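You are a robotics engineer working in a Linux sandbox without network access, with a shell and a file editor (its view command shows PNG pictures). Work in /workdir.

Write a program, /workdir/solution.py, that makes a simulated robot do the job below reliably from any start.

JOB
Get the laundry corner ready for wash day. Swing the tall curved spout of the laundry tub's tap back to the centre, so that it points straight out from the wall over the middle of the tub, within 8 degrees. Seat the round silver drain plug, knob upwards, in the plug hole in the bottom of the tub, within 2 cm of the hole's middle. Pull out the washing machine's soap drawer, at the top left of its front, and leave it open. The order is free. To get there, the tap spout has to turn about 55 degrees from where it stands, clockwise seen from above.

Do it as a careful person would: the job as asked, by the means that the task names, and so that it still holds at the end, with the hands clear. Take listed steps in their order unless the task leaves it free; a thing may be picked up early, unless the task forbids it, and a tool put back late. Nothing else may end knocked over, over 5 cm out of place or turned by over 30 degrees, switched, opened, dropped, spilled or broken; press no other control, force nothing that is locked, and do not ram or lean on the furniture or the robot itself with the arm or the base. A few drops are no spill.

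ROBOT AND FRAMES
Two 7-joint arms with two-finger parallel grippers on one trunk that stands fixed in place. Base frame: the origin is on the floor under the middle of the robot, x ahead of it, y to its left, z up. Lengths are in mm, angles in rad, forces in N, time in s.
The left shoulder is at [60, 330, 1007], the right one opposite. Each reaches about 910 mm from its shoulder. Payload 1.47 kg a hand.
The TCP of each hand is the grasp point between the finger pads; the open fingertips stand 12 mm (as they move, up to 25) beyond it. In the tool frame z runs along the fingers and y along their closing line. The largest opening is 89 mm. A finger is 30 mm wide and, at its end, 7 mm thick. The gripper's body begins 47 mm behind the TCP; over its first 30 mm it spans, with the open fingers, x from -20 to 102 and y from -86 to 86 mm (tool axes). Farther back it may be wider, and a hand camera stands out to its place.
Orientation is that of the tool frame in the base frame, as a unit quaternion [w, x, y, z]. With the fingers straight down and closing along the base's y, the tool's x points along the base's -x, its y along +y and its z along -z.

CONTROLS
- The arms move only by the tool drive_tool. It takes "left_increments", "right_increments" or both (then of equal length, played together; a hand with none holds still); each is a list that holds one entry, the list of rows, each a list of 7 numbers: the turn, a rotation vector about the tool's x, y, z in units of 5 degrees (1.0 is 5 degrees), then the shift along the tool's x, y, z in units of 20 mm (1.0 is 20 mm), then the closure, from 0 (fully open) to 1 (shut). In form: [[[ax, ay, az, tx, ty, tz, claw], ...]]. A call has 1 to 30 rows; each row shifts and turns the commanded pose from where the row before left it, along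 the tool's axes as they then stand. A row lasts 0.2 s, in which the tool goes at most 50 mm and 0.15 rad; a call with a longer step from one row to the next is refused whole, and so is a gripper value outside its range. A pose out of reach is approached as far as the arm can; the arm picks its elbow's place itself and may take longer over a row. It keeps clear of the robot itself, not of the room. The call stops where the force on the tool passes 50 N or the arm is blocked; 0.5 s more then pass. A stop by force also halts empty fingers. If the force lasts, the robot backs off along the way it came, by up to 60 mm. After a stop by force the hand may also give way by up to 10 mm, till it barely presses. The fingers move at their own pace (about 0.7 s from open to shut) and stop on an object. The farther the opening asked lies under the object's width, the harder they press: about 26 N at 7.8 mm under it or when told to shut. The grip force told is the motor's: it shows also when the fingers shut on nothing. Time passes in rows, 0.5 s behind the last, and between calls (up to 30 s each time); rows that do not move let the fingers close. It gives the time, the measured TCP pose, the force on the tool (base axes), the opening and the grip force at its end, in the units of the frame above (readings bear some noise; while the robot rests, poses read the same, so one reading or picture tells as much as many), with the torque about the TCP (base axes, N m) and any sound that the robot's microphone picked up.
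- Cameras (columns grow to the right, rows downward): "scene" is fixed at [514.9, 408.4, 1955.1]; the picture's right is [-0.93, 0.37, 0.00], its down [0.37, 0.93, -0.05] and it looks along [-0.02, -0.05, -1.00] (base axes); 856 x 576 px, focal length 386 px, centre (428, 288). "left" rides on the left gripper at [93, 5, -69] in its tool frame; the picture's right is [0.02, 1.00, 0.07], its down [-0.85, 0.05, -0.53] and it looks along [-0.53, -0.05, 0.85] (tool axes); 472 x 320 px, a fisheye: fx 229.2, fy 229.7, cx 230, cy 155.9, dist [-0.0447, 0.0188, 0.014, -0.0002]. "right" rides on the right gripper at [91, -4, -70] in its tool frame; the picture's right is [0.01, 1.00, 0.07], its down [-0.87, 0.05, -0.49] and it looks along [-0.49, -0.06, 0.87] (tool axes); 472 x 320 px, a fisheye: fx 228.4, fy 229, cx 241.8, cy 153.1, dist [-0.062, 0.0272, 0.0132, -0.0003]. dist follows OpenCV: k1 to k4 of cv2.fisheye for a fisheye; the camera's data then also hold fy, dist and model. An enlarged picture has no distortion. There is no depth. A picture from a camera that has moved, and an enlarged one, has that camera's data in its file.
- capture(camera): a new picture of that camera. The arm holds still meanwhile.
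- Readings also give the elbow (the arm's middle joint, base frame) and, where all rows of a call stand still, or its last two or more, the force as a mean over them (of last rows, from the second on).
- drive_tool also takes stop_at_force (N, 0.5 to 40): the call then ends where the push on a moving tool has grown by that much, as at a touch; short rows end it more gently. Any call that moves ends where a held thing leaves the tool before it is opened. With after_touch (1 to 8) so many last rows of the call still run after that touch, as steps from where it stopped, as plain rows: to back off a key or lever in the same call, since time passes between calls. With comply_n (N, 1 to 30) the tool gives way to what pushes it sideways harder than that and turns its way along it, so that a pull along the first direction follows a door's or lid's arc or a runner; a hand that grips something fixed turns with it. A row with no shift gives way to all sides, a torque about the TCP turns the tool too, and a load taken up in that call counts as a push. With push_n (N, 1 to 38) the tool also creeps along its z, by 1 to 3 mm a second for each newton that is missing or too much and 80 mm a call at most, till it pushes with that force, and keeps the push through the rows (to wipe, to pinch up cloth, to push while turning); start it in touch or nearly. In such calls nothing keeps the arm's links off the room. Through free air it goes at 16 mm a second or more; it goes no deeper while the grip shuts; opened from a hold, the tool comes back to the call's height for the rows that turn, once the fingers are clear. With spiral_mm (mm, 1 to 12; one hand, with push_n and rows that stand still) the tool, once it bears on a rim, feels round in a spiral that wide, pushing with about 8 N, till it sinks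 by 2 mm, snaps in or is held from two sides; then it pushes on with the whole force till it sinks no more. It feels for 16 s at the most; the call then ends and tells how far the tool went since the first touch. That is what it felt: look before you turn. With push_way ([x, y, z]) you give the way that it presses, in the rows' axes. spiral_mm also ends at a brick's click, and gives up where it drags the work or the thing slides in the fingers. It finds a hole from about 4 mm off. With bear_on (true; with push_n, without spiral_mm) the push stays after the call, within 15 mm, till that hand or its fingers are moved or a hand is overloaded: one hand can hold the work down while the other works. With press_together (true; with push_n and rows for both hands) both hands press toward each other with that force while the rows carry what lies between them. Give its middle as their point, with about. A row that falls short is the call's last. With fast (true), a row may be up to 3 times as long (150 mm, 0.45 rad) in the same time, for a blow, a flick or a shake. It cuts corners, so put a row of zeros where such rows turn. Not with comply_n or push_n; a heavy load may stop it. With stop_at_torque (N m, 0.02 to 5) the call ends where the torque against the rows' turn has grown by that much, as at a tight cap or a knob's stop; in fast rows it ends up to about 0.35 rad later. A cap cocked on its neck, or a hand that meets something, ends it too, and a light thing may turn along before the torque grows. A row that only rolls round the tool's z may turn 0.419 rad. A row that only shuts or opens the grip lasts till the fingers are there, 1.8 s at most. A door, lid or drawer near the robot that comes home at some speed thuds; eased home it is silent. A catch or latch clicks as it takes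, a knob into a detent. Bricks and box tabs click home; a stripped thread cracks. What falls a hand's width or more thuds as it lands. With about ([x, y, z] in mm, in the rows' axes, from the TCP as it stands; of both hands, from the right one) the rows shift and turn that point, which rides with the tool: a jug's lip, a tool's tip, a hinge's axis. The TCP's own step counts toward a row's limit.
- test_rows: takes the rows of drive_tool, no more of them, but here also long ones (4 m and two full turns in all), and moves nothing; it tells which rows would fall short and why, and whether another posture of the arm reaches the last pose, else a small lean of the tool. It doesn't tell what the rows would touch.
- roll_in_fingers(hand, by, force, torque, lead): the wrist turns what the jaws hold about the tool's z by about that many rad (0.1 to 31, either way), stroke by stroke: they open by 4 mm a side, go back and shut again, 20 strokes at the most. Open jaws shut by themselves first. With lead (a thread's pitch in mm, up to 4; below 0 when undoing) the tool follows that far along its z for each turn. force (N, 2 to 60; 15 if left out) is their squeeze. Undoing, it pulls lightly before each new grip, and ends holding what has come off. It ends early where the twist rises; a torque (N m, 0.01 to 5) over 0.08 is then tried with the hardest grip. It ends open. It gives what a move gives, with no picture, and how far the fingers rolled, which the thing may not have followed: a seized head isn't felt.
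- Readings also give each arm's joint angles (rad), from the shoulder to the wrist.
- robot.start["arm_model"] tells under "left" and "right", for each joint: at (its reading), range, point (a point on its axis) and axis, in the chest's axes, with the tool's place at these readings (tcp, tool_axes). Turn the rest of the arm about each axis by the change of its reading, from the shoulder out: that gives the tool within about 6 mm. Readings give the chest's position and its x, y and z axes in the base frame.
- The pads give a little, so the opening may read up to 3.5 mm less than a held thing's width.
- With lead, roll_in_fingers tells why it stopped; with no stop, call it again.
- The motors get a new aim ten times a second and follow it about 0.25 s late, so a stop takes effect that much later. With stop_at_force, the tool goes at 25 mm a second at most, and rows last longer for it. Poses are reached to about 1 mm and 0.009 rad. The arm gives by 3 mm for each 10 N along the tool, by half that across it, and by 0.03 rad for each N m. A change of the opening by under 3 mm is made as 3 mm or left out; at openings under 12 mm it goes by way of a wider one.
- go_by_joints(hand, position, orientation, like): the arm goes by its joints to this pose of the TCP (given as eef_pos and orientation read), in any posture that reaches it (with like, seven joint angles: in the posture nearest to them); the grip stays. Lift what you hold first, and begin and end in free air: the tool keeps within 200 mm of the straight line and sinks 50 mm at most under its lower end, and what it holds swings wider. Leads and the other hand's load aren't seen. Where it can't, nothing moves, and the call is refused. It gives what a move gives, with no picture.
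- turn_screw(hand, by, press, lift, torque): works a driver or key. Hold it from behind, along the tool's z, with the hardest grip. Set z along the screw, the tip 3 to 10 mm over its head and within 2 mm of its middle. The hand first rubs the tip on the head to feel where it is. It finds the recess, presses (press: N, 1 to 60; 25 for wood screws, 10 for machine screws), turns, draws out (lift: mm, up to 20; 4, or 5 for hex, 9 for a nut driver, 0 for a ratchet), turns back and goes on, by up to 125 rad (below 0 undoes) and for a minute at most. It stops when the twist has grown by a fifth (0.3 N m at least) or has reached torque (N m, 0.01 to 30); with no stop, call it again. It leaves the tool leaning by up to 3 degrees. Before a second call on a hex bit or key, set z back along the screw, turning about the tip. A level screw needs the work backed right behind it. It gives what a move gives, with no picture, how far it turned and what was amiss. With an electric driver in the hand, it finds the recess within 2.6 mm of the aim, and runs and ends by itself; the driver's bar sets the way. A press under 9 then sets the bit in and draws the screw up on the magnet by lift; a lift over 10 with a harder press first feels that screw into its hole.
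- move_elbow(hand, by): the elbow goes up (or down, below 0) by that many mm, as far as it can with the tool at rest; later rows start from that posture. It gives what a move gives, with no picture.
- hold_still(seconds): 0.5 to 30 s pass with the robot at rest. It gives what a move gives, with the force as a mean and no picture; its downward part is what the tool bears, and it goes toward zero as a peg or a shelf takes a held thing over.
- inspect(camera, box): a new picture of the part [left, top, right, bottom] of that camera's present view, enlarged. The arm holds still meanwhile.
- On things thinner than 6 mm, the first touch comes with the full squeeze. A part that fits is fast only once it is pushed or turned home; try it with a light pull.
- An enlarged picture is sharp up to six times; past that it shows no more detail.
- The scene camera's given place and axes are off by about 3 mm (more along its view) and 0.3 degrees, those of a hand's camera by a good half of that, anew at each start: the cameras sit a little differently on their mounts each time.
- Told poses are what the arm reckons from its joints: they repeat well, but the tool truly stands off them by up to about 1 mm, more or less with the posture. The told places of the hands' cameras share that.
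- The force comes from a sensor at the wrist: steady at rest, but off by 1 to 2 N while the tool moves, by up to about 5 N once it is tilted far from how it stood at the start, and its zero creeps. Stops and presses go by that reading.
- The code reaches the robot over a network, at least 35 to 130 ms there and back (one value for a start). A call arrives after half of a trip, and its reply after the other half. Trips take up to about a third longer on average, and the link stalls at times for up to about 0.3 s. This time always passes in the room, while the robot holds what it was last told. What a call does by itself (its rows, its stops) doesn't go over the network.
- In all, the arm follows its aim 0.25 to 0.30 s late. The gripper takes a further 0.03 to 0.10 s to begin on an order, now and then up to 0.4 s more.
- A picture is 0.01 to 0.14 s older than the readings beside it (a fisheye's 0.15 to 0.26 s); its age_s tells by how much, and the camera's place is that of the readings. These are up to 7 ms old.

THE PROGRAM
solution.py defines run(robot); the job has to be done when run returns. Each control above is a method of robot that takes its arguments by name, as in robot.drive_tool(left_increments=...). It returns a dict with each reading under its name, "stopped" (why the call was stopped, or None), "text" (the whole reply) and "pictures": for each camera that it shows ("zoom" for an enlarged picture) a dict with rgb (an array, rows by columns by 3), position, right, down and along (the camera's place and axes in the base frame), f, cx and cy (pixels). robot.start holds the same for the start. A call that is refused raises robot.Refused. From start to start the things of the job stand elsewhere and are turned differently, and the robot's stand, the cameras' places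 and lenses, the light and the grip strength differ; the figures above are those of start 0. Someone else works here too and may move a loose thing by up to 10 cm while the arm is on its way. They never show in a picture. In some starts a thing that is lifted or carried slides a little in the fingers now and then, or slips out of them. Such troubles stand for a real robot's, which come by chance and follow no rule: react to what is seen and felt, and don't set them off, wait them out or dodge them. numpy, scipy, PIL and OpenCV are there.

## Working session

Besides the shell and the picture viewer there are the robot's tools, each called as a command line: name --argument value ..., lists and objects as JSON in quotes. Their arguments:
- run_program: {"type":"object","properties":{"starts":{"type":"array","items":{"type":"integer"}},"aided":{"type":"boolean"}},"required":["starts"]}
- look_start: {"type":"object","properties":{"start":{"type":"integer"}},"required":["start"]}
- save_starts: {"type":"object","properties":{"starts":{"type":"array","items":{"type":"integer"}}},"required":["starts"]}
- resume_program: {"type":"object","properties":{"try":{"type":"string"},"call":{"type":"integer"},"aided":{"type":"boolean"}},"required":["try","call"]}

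Start 0 reads:
time: 0.0
left_eef_pos: [153.5, 608.7, 1242.2]
left_orientation: [0.0, 0.0, 1.0, 0.0]
left_wrist_force: [0.0, 0.0, 0.0]
left_wrist_torque: [0.0, 0.0, 0.0]
left_width: 88.8
left_finger_force: 0.1
left_joint angles: [-1.126, -0.433, -0.075, 1.639, -0.033, 1.934, 1.936]
left_elbow: [24.2, 263.9, 1295.0]
right_eef_pos: [316.0, 52.6, 1207.4]
right_orientation: [0.0, 0.0, 1.0, 0.0]
right_wrist_force: [0.0, 0.0, 0.0]
right_wrist_torque: [0.0, 0.0, 0.0]
right_width: 88.8
right_finger_force: 0.1
right_joint angles: [0.913, 0.065, 0.073, 1.262, -0.005, 1.815, -2.157]
right_elbow: [100.0, -272.0, 1295.9]
chest position: [-0.0, 0.1, 1007.0]
chest axes: [[1.0, -0.0003, 0.0], [0.0003, 1.0, 0.0], [0.0, 0.0, 1.0]]
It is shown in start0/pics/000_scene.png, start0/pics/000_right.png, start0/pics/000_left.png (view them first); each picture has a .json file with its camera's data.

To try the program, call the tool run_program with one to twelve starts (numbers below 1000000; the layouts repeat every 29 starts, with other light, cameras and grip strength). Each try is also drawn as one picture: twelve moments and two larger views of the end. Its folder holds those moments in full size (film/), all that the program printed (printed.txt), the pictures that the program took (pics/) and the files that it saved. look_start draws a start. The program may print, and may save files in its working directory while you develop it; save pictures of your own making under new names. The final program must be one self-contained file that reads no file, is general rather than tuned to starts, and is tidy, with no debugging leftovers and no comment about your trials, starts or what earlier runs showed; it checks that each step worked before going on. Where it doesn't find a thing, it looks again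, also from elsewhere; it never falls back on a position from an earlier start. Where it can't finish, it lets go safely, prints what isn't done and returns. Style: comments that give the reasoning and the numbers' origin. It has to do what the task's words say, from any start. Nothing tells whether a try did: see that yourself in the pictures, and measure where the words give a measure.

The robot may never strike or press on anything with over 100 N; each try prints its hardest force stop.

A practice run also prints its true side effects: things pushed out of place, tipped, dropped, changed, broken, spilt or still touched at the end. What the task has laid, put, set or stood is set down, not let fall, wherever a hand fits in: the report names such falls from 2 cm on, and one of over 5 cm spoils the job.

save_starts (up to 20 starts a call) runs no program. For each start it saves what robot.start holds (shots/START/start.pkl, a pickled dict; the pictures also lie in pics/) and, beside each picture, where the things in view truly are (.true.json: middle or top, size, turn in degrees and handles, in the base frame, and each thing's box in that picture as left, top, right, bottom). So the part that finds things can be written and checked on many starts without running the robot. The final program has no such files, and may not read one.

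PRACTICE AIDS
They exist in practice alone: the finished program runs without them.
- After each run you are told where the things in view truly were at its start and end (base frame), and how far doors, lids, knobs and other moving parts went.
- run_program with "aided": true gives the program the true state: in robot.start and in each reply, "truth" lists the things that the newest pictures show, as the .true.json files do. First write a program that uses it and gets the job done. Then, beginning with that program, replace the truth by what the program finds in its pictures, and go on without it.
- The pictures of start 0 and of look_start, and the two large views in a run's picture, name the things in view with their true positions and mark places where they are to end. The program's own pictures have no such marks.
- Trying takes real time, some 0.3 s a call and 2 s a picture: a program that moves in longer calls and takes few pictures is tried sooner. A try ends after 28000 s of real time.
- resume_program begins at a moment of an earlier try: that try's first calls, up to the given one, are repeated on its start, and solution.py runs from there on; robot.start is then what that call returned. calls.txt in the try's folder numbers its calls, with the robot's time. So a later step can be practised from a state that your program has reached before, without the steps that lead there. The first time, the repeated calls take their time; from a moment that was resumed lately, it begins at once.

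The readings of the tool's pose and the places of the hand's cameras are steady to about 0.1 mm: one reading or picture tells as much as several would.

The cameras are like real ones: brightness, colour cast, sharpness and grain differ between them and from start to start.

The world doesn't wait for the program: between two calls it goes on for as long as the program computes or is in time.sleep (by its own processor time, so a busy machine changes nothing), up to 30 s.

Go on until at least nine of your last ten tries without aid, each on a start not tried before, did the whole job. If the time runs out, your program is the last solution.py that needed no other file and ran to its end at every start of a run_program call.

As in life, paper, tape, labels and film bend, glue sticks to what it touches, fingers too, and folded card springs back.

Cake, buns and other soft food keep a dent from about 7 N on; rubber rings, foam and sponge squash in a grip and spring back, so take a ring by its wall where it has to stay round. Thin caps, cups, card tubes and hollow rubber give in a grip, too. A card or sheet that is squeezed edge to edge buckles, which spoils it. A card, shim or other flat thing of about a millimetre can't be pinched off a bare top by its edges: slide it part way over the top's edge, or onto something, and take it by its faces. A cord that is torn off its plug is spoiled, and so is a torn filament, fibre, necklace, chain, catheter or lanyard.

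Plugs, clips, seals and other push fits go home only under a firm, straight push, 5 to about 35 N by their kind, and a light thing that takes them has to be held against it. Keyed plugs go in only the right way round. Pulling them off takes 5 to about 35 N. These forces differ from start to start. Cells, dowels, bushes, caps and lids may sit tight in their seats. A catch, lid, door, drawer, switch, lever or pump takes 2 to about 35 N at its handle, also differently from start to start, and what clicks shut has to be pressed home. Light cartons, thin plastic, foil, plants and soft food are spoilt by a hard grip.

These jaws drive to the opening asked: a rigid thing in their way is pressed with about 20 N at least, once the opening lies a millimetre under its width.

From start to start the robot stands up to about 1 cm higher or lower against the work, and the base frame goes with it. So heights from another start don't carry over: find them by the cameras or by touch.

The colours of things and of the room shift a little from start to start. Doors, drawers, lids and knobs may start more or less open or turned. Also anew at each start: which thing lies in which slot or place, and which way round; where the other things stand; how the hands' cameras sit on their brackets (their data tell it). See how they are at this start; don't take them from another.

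```bash
cd /workdir && ls -laR . | head -50 && cat start0/pics/*.json; nproc; python3 -c "import cv2, scipy, numpy; print(cv2.__version__, scipy.__version__, numpy.__version__)"
```

```text
.:
total 16
drwxr-xr-x  4 agent agent 4096 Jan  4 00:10 .
drwxr-xr-x 22 root  root  4096 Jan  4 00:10 ..
drwxr-xr-x  2 agent agent 4096 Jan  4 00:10 pics
drwxr-xr-x  3 agent agent 4096 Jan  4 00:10 start0

./pics:
total 8
drwxr-xr-x 2 agent agent 4096 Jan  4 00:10 .
drwxr-xr-x 4 agent agent 4096 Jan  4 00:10 ..

./start0:
total 12
drwxr-xr-x 3 agent agent 4096 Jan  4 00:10 .
drwxr-xr-x 4 agent agent 4096 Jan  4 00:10 ..
drwxr-xr-x 2 agent agent 4096 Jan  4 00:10 pics

./start0/pics:
total 1064
drwxr-xr-x 2 agent agent   4096 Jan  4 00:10 .
drwxr-xr-x 3 agent agent   4096 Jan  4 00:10 ..
-rw-r--r-- 1 agent agent    272 Jan  1  1970 000_left.json
-rw-r--r-- 1 agent agent 179838 Jan  1  1970 000_left.png
-rw-r--r-- 1 agent agent    273 Jan  1  1970 000_right.json
-rw-r--r-- 1 agent agent 204219 Jan  1  1970 000_right.png
-rw-r--r-- 1 agent agent    194 Jan  1  1970 000_scene.json
-rw-r--r-- 1 agent agent 683790 Jan  1  1970 000_scene.png
{"position": [60.0, 614.3, 1311.4], "right": [-0.0212, 0.9976, -0.0661], "down": [0.8496, 0.0528, 0.5248], "along": [0.527, -0.0451, -0.8486], "f": 229.2, "cx": 230.0, "cy": 155.9, "fy": 229.7, "dist": [-0.0447, 0.0188, 0.014, -0.0002], "model": "fisheye", "age_s": 0.169}{"position": [224.9, 48.3, 1277.9], "right": [-0.0154, 0.9973, -0.0717], "down": [0.8704, 0.0487, 0.4899], "along": [0.4921, -0.0549, -0.8688], "f": 228.4, "cx": 241.8, "cy": 153.1, "fy": 229.0, "dist": [-0.062, 0.0272, 0.0132, -0.0003], "model": "fisheye", "age_s": 0.219}{"position": [514.9, 408.4, 1955.1], "right": [-0.9293, 0.3694, 0.0], "down": [0.369, 0.9281, -0.0497], "along": [-0.0184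, -0.0462, -0.9988], "f": 386.1, "cx": 428.0, "cy": 288.0, "age_s": 0.08}2
4.12.0 1.16.1 2.3.5
```

View /workdir/start0/pics/000_scene.png

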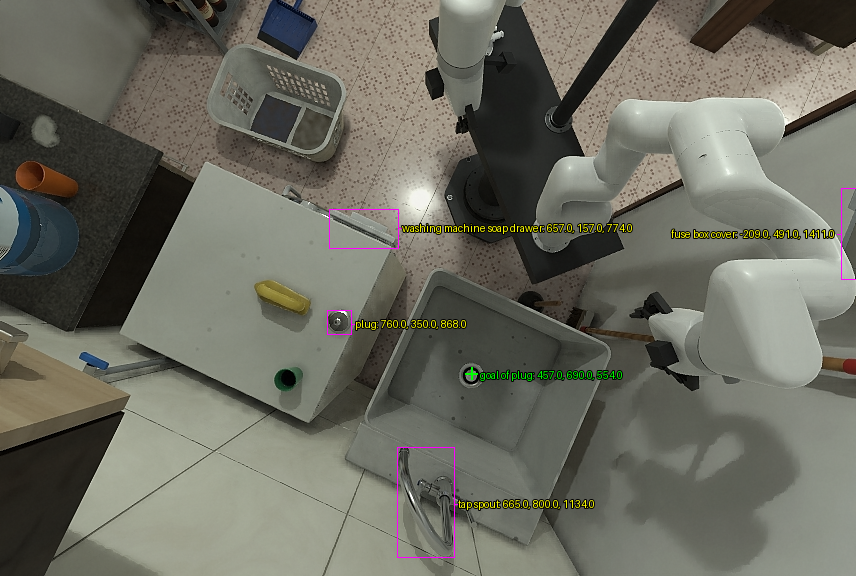

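View /workdir/start0/pics/000_right.png

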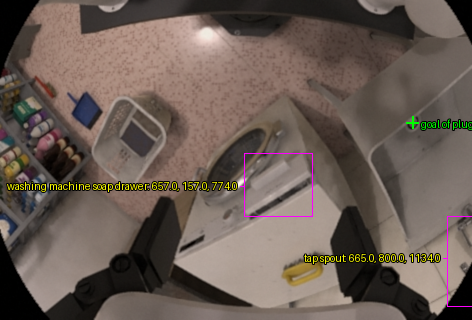

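View /workdir/start0/pics/000_left.png

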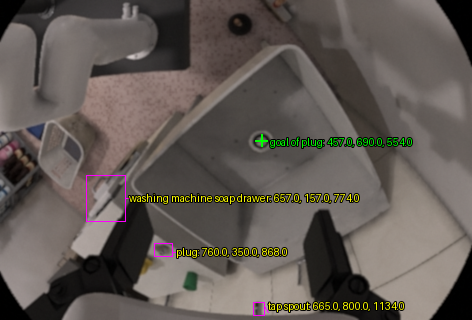

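save_starts --starts '[0,1,2,3,4,5,6,7,8,9,10,11,12,13,14,15,16,17,18,19]'

```text
shots/0: start.pkl, pics/000_scene.true.json, pics/000_right.true.json, pics/000_left.true.json
shots/1: start.pkl, pics/000_scene.true.json, pics/000_right.true.json, pics/000_left.true.json
shots/2: start.pkl, pics/000_scene.true.json, pics/000_right.true.json, pics/000_left.true.json
shots/3: start.pkl, pics/000_scene.true.json, pics/000_right.true.json, pics/000_left.true.json
shots/4: start.pkl, pics/000_scene.true.json, pics/000_right.true.json, pics/000_left.true.json
shots/5: start.pkl, pics/000_scene.true.json, pics/000_right.true.json, pics/000_left.true.json
shots/6: start.pkl, pics/000_scene.true.json, pics/000_right.true.json, pics/000_left.true.json
shots/7: start.pkl, pics/000_scene.true.json, pics/000_right.true.json, pics/000_left.true.json
shots/8: start.pkl, pics/000_scene.true.json, pics/000_right.true.json, pics/000_left.true.json
shots/9: start.pkl, pics/000_scene.true.json, pics/000_right.true.json, pics/000_left.true.json
shots/10: start.pkl, pics/000_scene.true.json, pics/000_right.true.json, pics/000_left.true.json
shots/11: start.pkl, pics/000_scene.true.json, pics/000_right.true.json, pics/000_left.true.json
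shots/12: start.pkl, pics/000_scene.true.json, pics/000_right.true.json, pics/000_left.true.json
shots/13: start.pkl, pics/000_scene.true.json, pics/000_right.true.json, pics/000_left.true.json
shots/14: start.pkl, pics/000_scene.true.json, pics/000_right.true.json, pics/000_left.true.json
shots/15: start.pkl, pics/000_scene.true.json, pics/000_right.true.json, pics/000_left.true.json
shots/16: start.pkl, pics/000_scene.true.json, pics/000_right.true.json, pics/000_left.true.json
shots/17: start.pkl, pics/000_scene.true.json, pics/000_right.true.json, pics/000_left.true.json
shots/18: start.pkl, pics/000_scene.true.json, pics/000_right.true.json, pics/000_left.true.json
shots/19: start.pkl, pics/000_scene.true.json, pics/000_right.true.json, pics/000_left.true.json
```

```bash
cd /workdir && ls shots shots/0 shots/0/pics && cat shots/0/pics/000_scene.true.json; echo; cat shots/0/pics/000_left.true.json; python3 -c "
import pickle
d=pickle.load(open('shots/0/start.pkl','rb'))
for k,v in d.items():
    if k=='pictures':
        for c,p in v.items(): print(c,{a:(b if a!='rgb' else b.shape) for a,b in p.items()})
    else: print(k,':',v)
"
```

```text
shots:
0
1
10
11
12
13
14
15
16
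17
18
19
2
3
4
5
6
7
8
9

shots/0:
pics
start.pkl

shots/0/pics:
000_left.json
000_left.png
000_left.true.json
000_right.json
000_right.png
000_right.true.json
000_scene.json
000_scene.png
000_scene.true.json
{"time_s": 0.0, "things": [{"name": "tap spout", "centre": [665.0, 800.0, 1134.0], "handles": [[682.0, 689.0, 1098.0]], "moves": "turns", "axis": [0.0, 0.0, 1.0], "pivot": [654.0, 877.0, 955.0], "now": 55.0, "shut_open": [0.0, 60.0], "box": [397, 447, 454, 557]}, {"name": "plug", "centre": [760.0, 350.0, 868.0], "size": [68.0, 68.0, 27.0], "yaw": -149.0, "tilt": 0, "foot_top_z": [854.0, 881.0], "handles": [[760.0, 350.0, 877.0]], "box": [327, 310, 351, 334]}, {"name": "laundry tub plug hole", "top": [457.0, 690.0, 554.0], "size": [24.0, 24.0], "yaw": -46.0}, {"name": "washing machine soap drawer", "centre": [657.0, 157.0, 774.0], "handles": [[578.0, 88.0, 755.0]], "moves": "slides", "axis": [-0.72, -0.69, 0.0], "now": 29.9, "shut_open": [0.0, 200.0], "box": [329, 209, 398, 248]}, {"name": "fuse box cover", "centre": [-209.0, 491.0, 1411.0], "handles": [[-199.0, 481.0, 1349.0]], "moves": "turns", "axis": [-0.72, -0.69, 0.0], "pivot": [-235.0, 519.0, 1477.0], "now": -0.0, "shut_open": [0.0, 100.0], "box": [841, 188, 856, 279]}]}
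{"time_s": 0.0, "things": [{"name": "tap spout", "centre": [665.0, 800.0, 1134.0], "handles": [[682.0, 689.0, 1098.0]], "moves": "turns", "axis": [0.0, 0.0, 1.0], "pivot": [654.0, 877.0, 955.0], "now": 55.0, "shut_open": [0.0, 60.0], "box": [253, 302, 264, 315]}, {"name": "plug", "centre": [760.0, 350.0, 868.0], "size": [68.0, 68.0, 27.0], "yaw": -149.0, "tilt": 0, "foot_top_z": [854.0, 881.0], "handles": [[760.0, 350.0, 877.0]], "box": [154, 243, 172, 256]}, {"name": "laundry tub plug hole", "top": [457.0, 690.0, 554.0], "size": [24.0, 24.0], "yaw": -46.0}, {"name": "washing machine soap drawer", "centre": [657.0, 157.0, 774.0], "handles": [[578.0, 88.0, 755.0]], "moves": "slides", "axis": [-0.72, -0.69, 0.0], "now": 29.9, "shut_open": [0.0, 200.0], "box": [86, 175, 125, 221]}, {"name": "fuse box cover", "centre": [-209.0, 491.0, 1411.0], "handles": [[-199.0, 481.0, 1349.0]], "moves": "turns", "axis": [-0.72, -0.69, 0.0], "pivot": [-235.0, 519.0, 1477.0], "now": -0.0, "shut_open": [0.0, 100.0]}]}stopped : None
text : time: 0.0
left_eef_pos: [153.5, 608.7, 1242.2]
left_orientation: [0.0, 0.0, 1.0, 0.0]
left_wrist_force: [0.0, 0.0, 0.0]
left_wrist_torque: [0.0, 0.0, 0.0]
left_width: 88.8
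left_finger_force: 0.1
left_joint angles: [-1.126, -0.433, -0.075, 1.639, -0.033, 1.934, 1.936]
left_elbow: [24.2, 263.9, 1295.0]
right_eef_pos: [316.0, 52.6, 1207.4]
right_orientation: [0.0, 0.0, 1.0, 0.0]
right_wrist_force: [0.0, 0.0, 0.0]
right_wrist_torque: [0.0, 0.0, 0.0]
right_width: 88.8
right_finger_force: 0.1
right_joint angles: [0.913, 0.065, 0.073, 1.262, -0.005, 1.815, -2.157]
right_elbow: [100.0, -272.0, 1295.9]
chest position: [-0.0, 0.1, 1007.0]
chest axes: [[1.0, -0.0003, 0.0], [0.0003, 1.0, 0.0], [0.0, 0.0, 1.0]]
time : 0.0
left_eef_pos : [153.5, 608.7, 1242.2]
left_orientation : [0.0, 0.0, 1.0, 0.0]
left_wrist_force : [0.0, 0.0, 0.0]
left_wrist_torque : [0.0, 0.0, 0.0]
left_width : 88.8
left_finger_force : 0.1
left_joint angles : [-1.126, -0.433, -0.075, 1.639, -0.033, 1.934, 1.936]
left_elbow : [24.2, 263.9, 1295.0]
right_eef_pos : [316.0, 52.6, 1207.4]
right_orientation : [0.0, 0.0, 1.0, 0.0]
right_wrist_force : [0.0, 0.0, 0.0]
right_wrist_torque : [0.0, 0.0, 0.0]
right_width : 88.8
right_finger_force : 0.1
right_joint angles : [0.913, 0.065, 0.073, 1.262, -0.005, 1.815, -2.157]
right_elbow : [100.0, -272.0, 1295.9]
chest position : [-0.0, 0.1, 1007.0]
chest axes : [[1.0, -0.0003, 0.0], [0.0003, 1.0, 0.0], [0.0, 0.0, 1.0]]
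scene {'position': array([ 514.9,  408.4, 1955.1]), 'right': array([-0.9293,  0.3694,  0.    ]), 'down': array([ 0.369 ,  0.9281, -0.0497]), 'along': array([-0.0184, -0.0462, -0.9988]), 'f': 386.1, 'cx': 428.0, 'cy': 288.0, 'age_s': 0.08, 'rgb': (576, 856, 3)}
right {'position': array([ 224.9,   48.3, 1277.9]), 'right': array([-0.0154,  0.9973, -0.0717]), 'down': array([0.8704, 0.0487, 0.4899]), 'along': array([ 0.4921, -0.0549, -0.8688]), 'f': 228.4, 'cx': 241.8, 'cy': 153.1, 'fy': 229.0, 'dist': array([-0.062 ,  0.0272,  0.0132, -0.0003]), 'model': 'fisheye', 'age_s': 0.219, 'rgb': (320, 472, 3)}
left {'position': array([  60. ,  614.3, 1311.4]), 'right': array([-0.0212,  0.9976, -0.0661]), 'down': array([0.8496, 0.0528, 0.5248]), 'along': array([ 0.527 , -0.0451, -0.8486]), 'f': 229.2, 'cx': 230.0, 'cy': 155.9, 'fy': 229.7, 'dist': array([-0.0447,  0.0188,  0.014 , -0.0002]), 'model': 'fisheye', 'age_s': 0.169, 'rgb': (320, 472, 3)}
arm_model : {'left': {'at': [-1.12609, -0.43302, -0.07487, 1.63939, -0.03316, 1.93365, 1.93574], 'range': [[-3.05433, 3.05433], [-2.02458, 2.05949], [-3.05433, 3.05433], [-0.05236, 3.15905], [-3.05433, 3.05433], [-1.65806, 3.10669], [-3.05433, 3.05433]], 'point': [[60.0, 330.0, 0.0], [60.0, 330.0, 0.0], [7.1, 219.0, 266.0], [24.0, 263.6, 287.9], [126.0, 537.9, 482.0], [126.0, 537.9, 482.0], [153.2, 609.0, 385.0]], 'axis': [[0.0, 0.0, -1.0], [-0.9027, 0.4302, 0.0], [0.1805, 0.3788, -0.9077], [-0.9294, 0.3677, -0.0314], [-0.3335, -0.8733, -0.3551], [-0.9341, 0.357, -0.0005], [-0.0005, -0.0001, 1.0]], 'slides': [False, False, False, False, False, False, False], 'tcp': [153.3, 609.0, 235.2], 'tool_axes': [[-1.0, 0.0001, -0.0005], [0.0001, 1.0, 0.0001], [0.0005, 0.0001, -1.0]]}, 'right': {'at': [0.91333, 0.0637, 0.07243, 1.2624, -0.00471, 1.81584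, -2.15688], 'range': [[-3.05433, 3.05433], [-2.02458, 2.05949], [-3.05433, 3.05433], [-0.05236, 3.15905], [-3.05433, 3.05433], [-1.65806, 3.10669], [-3.05433, 3.05433]], 'point': [[60.0, -330.0, 0.0], [60.0, -330.0, 0.0], [71.4, -315.2, 292.4], [100.3, -271.5, 289.1], [274.1, -10.6, 447.2], [274.1, -10.6, 447.2], [316.1, 52.7, 350.2]], 'axis': [[0.0, 0.0, 1.0], [-0.7915, 0.6111, 0.0], [0.039, 0.0504, 0.998], [-0.8336, 0.5523, 0.0046], [0.5368, 0.8082, 0.2423], [-0.833, 0.5533, 0.0], [-0.0001, -0.0002, -1.0]], 'slides': [False, False, False, False, False, False, False], 'tcp': [316.1, 52.7, 200.4], 'tool_axes': [[-1.0, 0.0002, 0.0001], [0.0002, 1.0, -0.0002], [-0.0001, -0.0002, -1.0]]}}
```

```bash
cd /workdir && python3 -c "
import pickle,json,numpy as np
for s in range(20):
    d=pickle.load(open(f'shots/{s}/start.pkl','rb'))
    T={}
    for c in ['left','right','scene']:
        for t in json.load(open(f'shots/{s}/pics/000_{c}.true.json'))['things']: T[t['name']]=t
    print(s,'L',d['left_eef_pos'],d['left_orientation'],'R',d['right_eef_pos'],'cam',d['pictures']['scene']['position'],d['pictures']['scene']['right'],d['pictures']['scene']['along'],d['pictures']['scene']['f'],'chest',d['chest position'])
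    for k,t in T.items():
        print('    ',{a:b for a,b in t.items() if a not in('box','moves')})
"
```

```text
0 L [153.5, 608.7, 1242.2] [0.0, 0.0, 1.0, 0.0] R [316.0, 52.6, 1207.4] cam [ 514.9  408.4 1955.1] [-0.9293  0.3694  0.    ] [-0.0184 -0.0462 -0.9988] 386.1 chest [-0.0, 0.1, 1007.0]
     {'name': 'tap spout', 'centre': [665.0, 800.0, 1134.0], 'handles': [[682.0, 689.0, 1098.0]], 'axis': [0.0, 0.0, 1.0], 'pivot': [654.0, 877.0, 955.0], 'now': 55.0, 'shut_open': [0.0, 60.0]}
     {'name': 'plug', 'centre': [760.0, 350.0, 868.0], 'size': [68.0, 68.0, 27.0], 'yaw': -149.0, 'tilt': 0, 'foot_top_z': [854.0, 881.0], 'handles': [[760.0, 350.0, 877.0]]}
     {'name': 'laundry tub plug hole', 'top': [457.0, 690.0, 554.0], 'size': [24.0, 24.0], 'yaw': -46.0}
     {'name': 'washing machine soap drawer', 'centre': [657.0, 157.0, 774.0], 'handles': [[578.0, 88.0, 755.0]], 'axis': [-0.72, -0.69, 0.0], 'now': 29.9, 'shut_open': [0.0, 200.0]}
     {'name': 'fuse box cover', 'centre': [-209.0, 491.0, 1411.0], 'handles': [[-199.0, 481.0, 1349.0]], 'axis': [-0.72, -0.69, 0.0], 'pivot': [-235.0, 519.0, 1477.0], 'now': -0.0, 'shut_open': [0.0, 100.0]}
1 L [164.2, 605.2, 1259.0] [0.0, 0.0, 1.0, 0.0] R [317.0, 42.1, 1210.9] cam [ 485.4  121.5 1976.6] [ 0.9961 -0.0887  0.    ] [ 0.0164  0.1847 -0.9826] 398.5 chest [-0.0, -0.2, 1007.1]
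     {'name': 'tap spout', 'centre': [762.0, 696.0, 1137.0], 'handles': [[771.0, 584.0, 1101.0]], 'axis': [0.0, 0.0, 1.0], 'pivot': [755.0, 773.0, 958.0], 'now': 55.0, 'shut_open': [0.0, 60.0]}
     {'name': 'plug', 'centre': [828.0, -80.0, 871.0], 'size': [68.0, 68.0, 27.0], 'yaw': 37.0, 'tilt': 0, 'foot_top_z': [857.0, 884.0], 'handles': [[828.0, -80.0, 880.0]]}
     {'name': 'laundry tub plug hole', 'top': [546.0, 600.0, 557.0], 'size': [24.0, 24.0], 'yaw': -50.0}
     {'name': 'washing machine soap drawer', 'centre': [703.0, 50.0, 777.0], 'handles': [[619.0, -14.0, 758.0]], 'axis': [-0.77, -0.64, 0.0], 'now': 37.4, 'shut_open': [0.0, 200.0]}
     {'name': 'service area breaker', 'centre': [-75.0, 521.0, 1436.0], 'handles': [[-73.0, 518.0, 1438.0]], 'axis': [-0.77, -0.64, 0.0], 'pivot': [-82.0, 530.0, 1430.0], 'now': 28.0, 'shut_open': [-28.0, 28.0]}
     {'name': 'fuse box cover', 'centre': [-132.0, 448.0, 1414.0], 'handles': [[-122.0, 437.0, 1352.0]], 'axis': [-0.77, -0.64, 0.0], 'pivot': [-156.0, 477.0, 1480.0], 'now': -0.0, 'shut_open': [0.0, 100.0]}
2 L [285.4, 145.1, 1280.9] [-0.002, 0.0, 1.0, 0.0] R [297.2, -118.1, 1261.5] cam [ 350.2  227.8 1918.8] [-0.7499 -0.6615  0.    ] [ 0.2376 -0.2693 -0.9333] 638.5 chest [-0.0, 0.1, 1007.0]
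     {'name': 'tap spout', 'centre': [981.0, 222.0, 1124.0], 'handles': [[919.0, 129.0, 1087.0]], 'axis': [0.0, 0.0, 1.0], 'pivot': [1024.0, 287.0, 944.0], 'now': 55.0, 'shut_open': [0.0, 60.0]}
     {'name': 'plug', 'centre': [690.0, -284.0, 857.0], 'size': [68.0, 68.0, 27.0], 'yaw': 86.0, 'tilt': 0, 'foot_top_z': [843.0, 870.0], 'handles': [[690.0, -284.0, 866.0]]}
     {'name': 'laundry tub plug hole', 'top': [752.0, 280.0, 544.0], 'size': [24.0, 24.0], 'yaw': -89.0}
     {'name': 'washing machine soap drawer', 'centre': [573.0, -249.0, 763.0], 'handles': [[468.0, -247.0, 744.0]], 'axis': [-1.0, -0.02, 0.0], 'now': 0.0, 'shut_open': [0.0, 200.0]}
3 L [67.3, 623.6, 1240.7] [0.0, 0.001, 1.0, 0.0] R [315.6, 54.3, 1200.8] cam [ 481.5  439.9 1988.4] [0.8326 0.5539 0.    ] [-0.1722  0.2588 -0.9504] 415.7 chest [-0.0, 0.1, 1007.0]
     {'name': 'tap spout', 'centre': [56.0, 1062.0, 1127.0], 'handles': [[143.0, 992.0, 1090.0]], 'axis': [0.0, 0.0, 1.0], 'pivot': [-5.0, 1111.0, 947.0], 'now': 55.0, 'shut_open': [0.0, 60.0]}
     {'name': 'plug', 'centre': [687.0, 685.0, 860.0], 'size': [68.0, 68.0, 27.0], 'yaw': 20.0, 'tilt': 0, 'foot_top_z': [847.0, 874.0], 'handles': [[687.0, 685.0, 869.0]]}
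     {'name': 'laundry tub plug hole', 'top': [-24.0, 840.0, 547.0], 'size': [24.0, 24.0], 'yaw': -4.0}
     {'name': 'washing machine soap drawer', 'centre': [484.0, 584.0, 766.0], 'handles': [[472.0, 479.0, 748.0]], 'axis': [-0.07, -1.0, 0.0], 'now': 28.2, 'shut_open': [0.0, 200.0]}
4 L [152.3, 608.8, 1263.8] [0.0, 0.0, 1.0, 0.0] R [320.0, 11.1, 1219.8] cam [ 565.   338.7 1993. ] [ 0.6569 -0.7539 -0.0085] [ 0.024   0.0321 -0.9992] 531.6 chest [0.2, -0.0, 1007.1]
     {'name': 'tap spout', 'centre': [671.0, 762.0, 1122.0], 'handles': [[682.0, 651.0, 1086.0]], 'axis': [0.0, 0.0, 1.0], 'pivot': [662.0, 840.0, 943.0], 'now': 55.0, 'shut_open': [0.0, 60.0]}
     {'name': 'plug', 'centre': [842.0, -97.0, 856.0], 'size': [68.0, 68.0, 27.0], 'yaw': 114.0, 'tilt': 0, 'foot_top_z': [842.0, 869.0], 'handles': [[842.0, -97.0, 865.0]]}
     {'name': 'laundry tub plug hole', 'top': [457.0, 661.0, 542.0], 'size': [24.0, 24.0], 'yaw': -49.0}
     {'name': 'washing machine soap drawer', 'centre': [657.0, 139.0, 762.0], 'handles': [[575.0, 74.0, 743.0]], 'axis': [-0.75, -0.66, 0.0], 'now': 0.0, 'shut_open': [0.0, 200.0]}
5 L [295.8, 122.5, 1299.8] [0.0, 0.0, 1.0, 0.0] R [287.2, -142.5, 1298.0] cam [ 373.6 -177.6 1955.2] [ 0.5705 -0.8213  0.    ] [ 0.239   0.166  -0.9567] 459.0 chest [-0.2, -0.1, 1007.0]
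     {'name': 'tap spout', 'centre': [961.0, 163.0, 1138.0], 'handles': [[898.0, 70.0, 1101.0]], 'axis': [0.0, 0.0, 1.0], 'pivot': [1005.0, 227.0, 958.0], 'now': 55.0, 'shut_open': [0.0, 60.0]}
     {'name': 'plug', 'centre': [520.0, -293.0, 871.0], 'size': [68.0, 68.0, 27.0], 'yaw': 88.0, 'tilt': 0, 'foot_top_z': [858.0, 885.0], 'handles': [[520.0, -293.0, 880.0]]}
     {'name': 'laundry tub plug hole', 'top': [733.0, 223.0, 558.0], 'size': [24.0, 24.0], 'yaw': -89.0}
     {'name': 'washing machine soap drawer', 'centre': [522.0, -305.0, 777.0], 'handles': [[417.0, -302.0, 759.0]], 'axis': [-1.0, -0.02, 0.0], 'now': 27.5, 'shut_open': [0.0, 200.0]}
6 L [351.0, 475.6, 1237.9] [0.0, 0.0, 1.0, 0.0] R [318.0, 40.3, 1202.8] cam [ 285.6  507.9 1907.1] [-0.3183 -0.948   0.    ] [ 0.3526 -0.1184 -0.9283] 613.0 chest [0.1, -0.2, 1006.9]
     {'name': 'tap spout', 'centre': [745.0, 737.0, 1130.0], 'handles': [[754.0, 625.0, 1093.0]], 'axis': [0.0, 0.0, 1.0], 'pivot': [738.0, 814.0, 950.0], 'now': 55.0, 'shut_open': [0.0, 60.0]}
     {'name': 'plug', 'centre': [827.0, 91.0, 863.0], 'size': [68.0, 68.0, 27.0], 'yaw': -6.0, 'tilt': 0, 'foot_top_z': [850.0, 877.0], 'handles': [[827.0, 91.0, 872.0]]}
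     {'name': 'laundry tub plug hole', 'top': [529.0, 641.0, 550.0], 'size': [24.0, 24.0], 'yaw': -50.0}
     {'name': 'washing machine soap drawer', 'centre': [716.0, 115.0, 769.0], 'handles': [[633.0, 51.0, 751.0]], 'axis': [-0.77, -0.64, 0.0], 'now': 0.0, 'shut_open': [0.0, 200.0]}
7 L [152.3, 608.9, 1237.0] [0.0, 0.0, 1.0, 0.0] R [319.6, 25.5, 1205.1] cam [ 313.8  367.1 1954.1] [ 0.1974 -0.9803  0.    ] [ 0.2612  0.0526 -0.9638] 700.1 chest [0.0, 0.1, 1007.0]
     {'name': 'tap spout', 'centre': [644.0, 803.0, 1132.0], 'handles': [[662.0, 692.0, 1096.0]], 'axis': [0.0, 0.0, 1.0], 'pivot': [631.0, 879.0, 953.0], 'now': 55.0, 'shut_open': [0.0, 60.0]}
     {'name': 'plug', 'centre': [720.0, 215.0, 866.0], 'size': [68.0, 68.0, 27.0], 'yaw': -67.0, 'tilt': 0, 'foot_top_z': [852.0, 879.0], 'handles': [[720.0, 215.0, 875.0]]}
     {'name': 'laundry tub plug hole', 'top': [437.0, 690.0, 552.0], 'size': [24.0, 24.0], 'yaw': -46.0}
     {'name': 'washing machine soap drawer', 'centre': [665.0, 180.0, 772.0], 'handles': [[587.0, 110.0, 753.0]], 'axis': [-0.72, -0.7, 0.0], 'now': 0.0, 'shut_open': [0.0, 200.0]}
8 L [152.8, 609.1, 1276.0] [0.0, 0.0, 1.0, 0.0] R [320.3, 9.1, 1210.2] cam [ 586.6  171.2 1923.9] [0.9293 0.3694 0.    ] [-0.0992  0.2496 -0.9633] 429.5 chest [-0.0, 0.0, 1007.0]
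     {'name': 'tap spout', 'centre': [638.0, 796.0, 1137.0], 'handles': [[664.0, 687.0, 1100.0]], 'axis': [0.0, 0.0, 1.0], 'pivot': [620.0, 872.0, 957.0], 'now': 55.0, 'shut_open': [0.0, 60.0]}
     {'name': 'plug', 'centre': [809.0, 392.0, 870.0], 'size': [68.0, 68.0, 27.0], 'yaw': 68.0, 'tilt': 0, 'foot_top_z': [857.0, 884.0], 'handles': [[809.0, 392.0, 879.0]]}
     {'name': 'laundry tub plug hole', 'top': [440.0, 668.0, 557.0], 'size': [24.0, 24.0], 'yaw': -41.0}
     {'name': 'washing machine soap drawer', 'centre': [706.0, 177.0, 776.0], 'handles': [[633.0, 101.0, 758.0]], 'axis': [-0.66, -0.75, 0.0], 'now': 0.0, 'shut_open': [0.0, 200.0]}
     {'name': 'fuse box cover', 'centre': [-205.0, 411.0, 1413.0], 'handles': [[-195.0, 402.0, 1351.0]], 'axis': [-0.66, -0.75, 0.0], 'pivot': [-234.0, 436.0, 1480.0], 'now': -0.0, 'shut_open': [0.0, 100.0]}
9 L [152.6, 608.5, 1310.3] [0.0, 0.001, 1.0, 0.001] R [314.9, 60.3, 1198.5] cam [ 431.3  153.5 1930.6] [ 0.9697 -0.2443  0.    ] [ 0.0524  0.2081 -0.9767] 370.4 chest [-0.1, 0.0, 1006.8]
     {'name': 'tap spout', 'centre': [630.0, 775.0, 1125.0], 'handles': [[649.0, 664.0, 1088.0]], 'axis': [0.0, 0.0, 1.0], 'pivot': [617.0, 852.0, 945.0], 'now': 55.0, 'shut_open': [0.0, 60.0]}
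     {'name': 'plug', 'centre': [716.0, 221.0, 858.0], 'size': [68.0, 68.0, 27.0], 'yaw': -77.0, 'tilt': 0, 'foot_top_z': [845.0, 872.0], 'handles': [[716.0, 221.0, 867.0]]}
     {'name': 'laundry tub plug hole', 'top': [424.0, 660.0, 545.0], 'size': [24.0, 24.0], 'yaw': -45.0}
     {'name': 'washing machine soap drawer', 'centre': [658.0, 153.0, 764.0], 'handles': [[581.0, 82.0, 746.0]], 'axis': [-0.71, -0.71, 0.0], 'now': 0.0, 'shut_open': [0.0, 200.0]}
     {'name': 'fuse box cover', 'centre': [-236.0, 445.0, 1401.0], 'handles': [[-226.0, 435.0, 1339.0]], 'axis': [-0.71, -0.71, 0.0], 'pivot': [-263.0, 472.0, 1467.0], 'now': -0.0, 'shut_open': [0.0, 100.0]}
10 L [152.9, 609.0, 1264.3] [0.001, 0.0, 1.0, 0.001] R [317.9, 40.0, 1193.5] cam [ 463.6   72.9 1912.7] [ 0.9999 -0.0133  0.    ] [ 0.0045  0.3404 -0.9403] 389.6 chest [0.1, 0.1, 1007.1]
     {'name': 'tap spout', 'centre': [543.0, 868.0, 1121.0], 'handles': [[575.0, 761.0, 1084.0]], 'axis': [0.0, 0.0, 1.0], 'pivot': [520.0, 943.0, 941.0], 'now': 55.0, 'shut_open': [0.0, 60.0]}
     {'name': 'plug', 'centre': [773.0, 278.0, 854.0], 'size': [68.0, 68.0, 27.0], 'yaw': 57.0, 'tilt': 0, 'foot_top_z': [841.0, 868.0], 'handles': [[773.0, 278.0, 863.0]]}
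     {'name': 'laundry tub plug hole', 'top': [352.0, 729.0, 541.0], 'size': [24.0, 24.0], 'yaw': -38.0}
     {'name': 'washing machine soap drawer', 'centre': [645.0, 254.0, 760.0], 'handles': [[577.0, 174.0, 742.0]], 'axis': [-0.62, -0.79, 0.0], 'now': 0.0, 'shut_open': [0.0, 200.0]}
11 L [186.5, 710.0, 1221.7] [0.0, 0.0, 1.0, 0.0] R [320.7, 5.6, 1235.1] cam [ 338.9  362.1 1942.7] [ 0.1424 -0.9898  0.    ] [ 0.2269  0.0326 -0.9734] 673.4 chest [-0.0, -0.1, 1007.0]
     {'name': 'tap spout', 'centre': [615.0, 836.0, 1122.0], 'handles': [[643.0, 727.0, 1086.0]], 'axis': [0.0, 0.0, 1.0], 'pivot': [595.0, 911.0, 942.0], 'now': 55.0, 'shut_open': [0.0, 60.0]}
     {'name': 'plug', 'centre': [650.0, 284.0, 856.0], 'size': [68.0, 68.0, 27.0], 'yaw': 156.0, 'tilt': 0, 'foot_top_z': [842.0, 869.0], 'handles': [[650.0, 284.0, 865.0]]}
     {'name': 'laundry tub plug hole', 'top': [419.0, 704.0, 542.0], 'size': [24.0, 24.0], 'yaw': -40.0}
     {'name': 'washing machine soap drawer', 'centre': [671.0, 190.0, 762.0], 'handles': [[600.0, 113.0, 743.0]], 'axis': [-0.65, -0.76, 0.0], 'now': 36.6, 'shut_open': [0.0, 200.0]}
12 L [196.5, 253.2, 1323.0] [0.0, 0.0, 1.0, 0.0] R [314.8, 59.6, 1211.7] cam [  85.9  679.8 2003.4] [-0.3575 -0.9339  0.    ] [ 0.2863 -0.1096 -0.9519] 570.0 chest [-0.1, -0.0, 1007.1]
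     {'name': 'tap spout', 'centre': [305.0, 1072.0, 1138.0], 'handles': [[336.0, 964.0, 1101.0]], 'axis': [0.0, 0.0, 1.0], 'pivot': [284.0, 1147.0, 958.0], 'now': 55.0, 'shut_open': [0.0, 60.0]}
     {'name': 'plug', 'centre': [668.0, 278.0, 871.0], 'size': [68.0, 68.0, 27.0], 'yaw': -46.0, 'tilt': 0, 'foot_top_z': [858.0, 885.0], 'handles': [[668.0, 278.0, 880.0]]}
     {'name': 'laundry tub plug hole', 'top': [112.0, 935.0, 558.0], 'size': [24.0, 24.0], 'yaw': -39.0}
     {'name': 'washing machine soap drawer', 'centre': [399.0, 456.0, 777.0], 'handles': [[329.0, 377.0, 759.0]], 'axis': [-0.63, -0.78, 0.0], 'now': 0.0, 'shut_open': [0.0, 200.0]}
13 L [152.3, 608.3, 1280.7] [0.0, 0.001, 1.0, 0.0] R [320.2, 9.2, 1210.6] cam [ 546.8  227.3 1951.8] [0.8835 0.4684 0.    ] [-0.1109  0.2091 -0.9716] 482.8 chest [0.0, -0.1, 1007.0]
     {'name': 'tap spout', 'centre': [621.0, 799.0, 1137.0], 'handles': [[641.0, 689.0, 1101.0]], 'axis': [0.0, 0.0, 1.0], 'pivot': [607.0, 876.0, 958.0], 'now': 55.0, 'shut_open': [0.0, 60.0]}
     {'name': 'plug', 'centre': [720.0, 191.0, 871.0], 'size': [68.0, 68.0, 27.0], 'yaw': 17.0, 'tilt': 0, 'foot_top_z': [857.0, 884.0], 'handles': [[720.0, 191.0, 880.0]]}
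     {'name': 'laundry tub plug hole', 'top': [415.0, 683.0, 557.0], 'size': [24.0, 24.0], 'yaw': -45.0}
     {'name': 'washing machine soap drawer', 'centre': [632.0, 156.0, 777.0], 'handles': [[555.0, 85.0, 758.0]], 'axis': [-0.7, -0.71, 0.0], 'now': 29.6, 'shut_open': [0.0, 200.0]}
     {'name': 'fuse box cover', 'centre': [-244.0, 464.0, 1414.0], 'handles': [[-233.0, 454.0, 1352.0]], 'axis': [-0.7, -0.71, 0.0], 'pivot': [-270.0, 491.0, 1480.0], 'now': -0.0, 'shut_open': [0.0, 100.0]}
14 L [152.1, 608.9, 1307.7] [0.0, -0.001, 1.0, 0.0] R [313.9, 61.9, 1206.6] cam [ 225.7  578.4 1920.7] [-0.5172 -0.8559  0.    ] [ 0.3072 -0.1856 -0.9334] 585.9 chest [-0.0, -0.2, 1007.2]
     {'name': 'tap spout', 'centre': [585.0, 837.0, 1133.0], 'handles': [[612.0, 728.0, 1097.0]], 'axis': [0.0, 0.0, 1.0], 'pivot': [566.0, 913.0, 954.0], 'now': 55.0, 'shut_open': [0.0, 60.0]}
     {'name': 'plug', 'centre': [798.0, 216.0, 867.0], 'size': [68.0, 68.0, 27.0], 'yaw': -127.0, 'tilt': 0, 'foot_top_z': [853.0, 880.0], 'handles': [[798.0, 216.0, 876.0]]}
     {'name': 'laundry tub plug hole', 'top': [387.0, 708.0, 553.0], 'size': [24.0, 24.0], 'yaw': -41.0}
     {'name': 'washing machine soap drawer', 'centre': [655.0, 218.0, 773.0], 'handles': [[583.0, 142.0, 754.0]], 'axis': [-0.66, -0.75, 0.0], 'now': 0.0, 'shut_open': [0.0, 200.0]}
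15 L [213.0, 328.5, 1288.0] [0.0, 0.0, 1.0, 0.0] R [319.9, 27.4, 1193.5] cam [ 542.1  -60.  1912.5] [0.9798 0.1998 0.    ] [-0.0782  0.3834 -0.9203] 463.2 chest [0.1, -0.0, 1007.1]
     {'name': 'tap spout', 'centre': [723.0, 748.0, 1121.0], 'handles': [[731.0, 636.0, 1084.0]], 'axis': [0.0, 0.0, 1.0], 'pivot': [718.0, 825.0, 941.0], 'now': 55.0, 'shut_open': [0.0, 60.0]}
     {'name': 'plug', 'centre': [752.0, 65.0, 854.0], 'size': [68.0, 68.0, 27.0], 'yaw': -155.0, 'tilt': 0, 'foot_top_z': [841.0, 868.0], 'handles': [[752.0, 65.0, 863.0]]}
     {'name': 'laundry tub plug hole', 'top': [506.0, 654.0, 541.0], 'size': [24.0, 24.0], 'yaw': -51.0}
     {'name': 'washing machine soap drawer', 'centre': [687.0, 126.0, 760.0], 'handles': [[602.0, 63.0, 742.0]], 'axis': [-0.78, -0.63, 0.0], 'now': 0.0, 'shut_open': [0.0, 200.0]}
     {'name': 'fuse box cover', 'centre': [-173.0, 510.0, 1397.0], 'handles': [[-164.0, 499.0, 1335.0]], 'axis': [-0.78, -0.63, 0.0], 'pivot': [-196.0, 539.0, 1463.0], 'now': -0.0, 'shut_open': [0.0, 100.0]}
16 L [360.3, 153.0, 1242.8] [-0.001, -0.001, 1.0, 0.0] R [293.4, -128.3, 1276.5] cam [ 494.7 -139.2 1971.6] [ 0.4378 -0.8991  0.    ] [ 0.1726  0.084  -0.9814] 484.9 chest [-0.2, 0.1, 1007.2]
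     {'name': 'tap spout', 'centre': [977.0, 135.0, 1138.0], 'handles': [[910.0, 46.0, 1101.0]], 'axis': [0.0, 0.0, 1.0], 'pivot': [1024.0, 198.0, 958.0], 'now': 55.0, 'shut_open': [0.0, 60.0]}
     {'name': 'plug', 'centre': [657.0, -311.0, 871.0], 'size': [68.0, 68.0, 27.0], 'yaw': 97.0, 'tilt': 0, 'foot_top_z': [858.0, 885.0], 'handles': [[657.0, -311.0, 880.0]]}
     {'name': 'laundry tub plug hole', 'top': [752.0, 206.0, 558.0], 'size': [24.0, 24.0], 'yaw': -92.0}
     {'name': 'washing machine soap drawer', 'centre': [544.0, -312.0, 777.0], 'handles': [[439.0, -304.0, 759.0]], 'axis': [-1.0, 0.03, 0.0], 'now': 0.0, 'shut_open': [0.0, 200.0]}
17 L [152.6, 608.7, 1264.3] [0.0, 0.0, 1.0, 0.0] R [314.4, 58.9, 1199.3] cam [ 136.7  361.4 1916.5] [-0.0589 -0.9983  0.    ] [ 0.4182 -0.0247 -0.908 ] 652.9 chest [-0.1, -0.0, 1007.1]
     {'name': 'tap spout', 'centre': [675.0, 791.0, 1125.0], 'handles': [[681.0, 679.0, 1089.0]], 'axis': [0.0, 0.0, 1.0], 'pivot': [671.0, 869.0, 946.0], 'now': 55.0, 'shut_open': [0.0, 60.0]}
     {'name': 'plug', 'centre': [847.0, 65.0, 859.0], 'size': [68.0, 68.0, 27.0], 'yaw': 31.0, 'tilt': 0, 'foot_top_z': [845.0, 872.0], 'handles': [[847.0, 65.0, 868.0]]}
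     {'name': 'laundry tub plug hole', 'top': [457.0, 701.0, 545.0], 'size': [24.0, 24.0], 'yaw': -52.0}
     {'name': 'washing machine soap drawer', 'centre': [604.0, 150.0, 765.0], 'handles': [[518.0, 88.0, 746.0]], 'axis': [-0.79, -0.62, 0.0], 'now': 32.7, 'shut_open': [0.0, 200.0]}
18 L [152.4, 609.0, 1310.4] [-0.001, 0.001, 1.0, 0.0] R [318.5, 36.6, 1212.5] cam [ 601.7    2.7 1919.8] [0.9307 0.3657 0.    ] [-0.156   0.3971 -0.9044] 461.8 chest [0.0, 0.2, 1006.9]
     {'name': 'tap spout', 'centre': [599.0, 854.0, 1139.0], 'handles': [[625.0, 745.0, 1102.0]], 'axis': [0.0, 0.0, 1.0], 'pivot': [582.0, 930.0, 960.0], 'now': 55.0, 'shut_open': [0.0, 60.0]}
     {'name': 'plug', 'centre': [807.0, 150.0, 873.0], 'size': [68.0, 68.0, 27.0], 'yaw': 4.0, 'tilt': 0, 'foot_top_z': [859.0, 886.0], 'handles': [[807.0, 150.0, 882.0]]}
     {'name': 'laundry tub plug hole', 'top': [400.0, 728.0, 559.0], 'size': [24.0, 24.0], 'yaw': -42.0}
     {'name': 'washing machine soap drawer', 'centre': [638.0, 208.0, 779.0], 'handles': [[564.0, 133.0, 760.0]], 'axis': [-0.67, -0.74, 0.0], 'now': 35.2, 'shut_open': [0.0, 200.0]}
     {'name': 'fuse box cover', 'centre': [-248.0, 478.0, 1416.0], 'handles': [[-237.0, 469.0, 1354.0]], 'axis': [-0.67, -0.74, 0.0], 'pivot': [-276.0, 503.0, 1482.0], 'now': -0.0, 'shut_open': [0.0, 100.0]}
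19 L [343.1, 463.3, 1262.8] [0.0, 0.0, 1.0, -0.001] R [317.6, 42.6, 1212.5] cam [ 536.9    4.1 2287.7] [0.9911 0.1334 0.    ] [-0.031   0.2302 -0.9727] 636.8 chest [-0.0, 0.1, 1007.0]
     {'name': 'tap spout', 'centre': [693.0, 731.0, 1139.0], 'handles': [[702.0, 619.0, 1102.0]], 'axis': [0.0, 0.0, 1.0], 'pivot': [687.0, 809.0, 959.0], 'now': 55.0, 'shut_open': [0.0, 60.0]}
     {'name': 'plug', 'centre': [582.0, 141.0, 873.0], 'size': [68.0, 68.0, 27.0], 'yaw': -157.0, 'tilt': 0, 'foot_top_z': [859.0, 886.0], 'handles': [[582.0, 141.0, 882.0]]}
     {'name': 'laundry tub plug hole', 'top': [477.0, 635.0, 559.0], 'size': [24.0, 24.0], 'yaw': -50.0}
     {'name': 'washing machine soap drawer', 'centre': [638.0, 88.0, 779.0], 'handles': [[555.0, 25.0, 760.0]], 'axis': [-0.77, -0.64, 0.0], 'now': 32.2, 'shut_open': [0.0, 200.0]}
```

```bash
cd /workdir && mkdir -p dev && python3 -c "
import cv2,numpy as np
for k in range(3):
    ims=[cv2.imread(f'shots/{s}/pics/000_scene.png') for s in range(k*6,k*6+6)]
    cv2.imwrite(f'dev/m{k}.png',np.vstack([np.hstack(ims[i*2:i*2+2]) for i in range(3)]))
"
```

```text
(no output)
```

save_starts --starts '[20,21,22,23,24,25,26,27,28,29,30,31,32,33,34,35,36,37,38,39]'

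```text
shots/20: start.pkl, pics/000_scene.true.json, pics/000_right.true.json, pics/000_left.true.json
shots/21: start.pkl, pics/000_scene.true.json, pics/000_right.true.json, pics/000_left.true.json
shots/22: start.pkl, pics/000_scene.true.json, pics/000_right.true.json, pics/000_left.true.json
shots/23: start.pkl, pics/000_scene.true.json, pics/000_right.true.json, pics/000_left.true.json
shots/24: start.pkl, pics/000_scene.true.json, pics/000_right.true.json, pics/000_left.true.json
shots/25: start.pkl, pics/000_scene.true.json, pics/000_right.true.json, pics/000_left.true.json
shots/26: start.pkl, pics/000_scene.true.json, pics/000_right.true.json, pics/000_left.true.json
shots/27: start.pkl, pics/000_scene.true.json, pics/000_right.true.json, pics/000_left.true.json
shots/28: start.pkl, pics/000_scene.true.json, pics/000_right.true.json, pics/000_left.true.json
shots/29: start.pkl, pics/000_scene.true.json, pics/000_right.true.json, pics/000_left.true.json
shots/30: start.pkl, pics/000_scene.true.json, pics/000_right.true.json, pics/000_left.true.json
shots/31: start.pkl, pics/000_scene.true.json, pics/000_right.true.json, pics/000_left.true.json
shots/32: start.pkl, pics/000_scene.true.json, pics/000_right.true.json, pics/000_left.true.json
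shots/33: start.pkl, pics/000_scene.true.json, pics/000_right.true.json, pics/000_left.true.json
shots/34: start.pkl, pics/000_scene.true.json, pics/000_right.true.json, pics/000_left.true.json
shots/35: start.pkl, pics/000_scene.true.json, pics/000_right.true.json, pics/000_left.true.json
shots/36: start.pkl, pics/000_scene.true.json, pics/000_right.true.json, pics/000_left.true.json
shots/37: start.pkl, pics/000_scene.true.json, pics/000_right.true.json, pics/000_left.true.json
shots/38: start.pkl, pics/000_scene.true.json, pics/000_right.true.json, pics/000_left.true.json
shots/39: start.pkl, pics/000_scene.true.json, pics/000_right.true.json, pics/000_left.true.json
```

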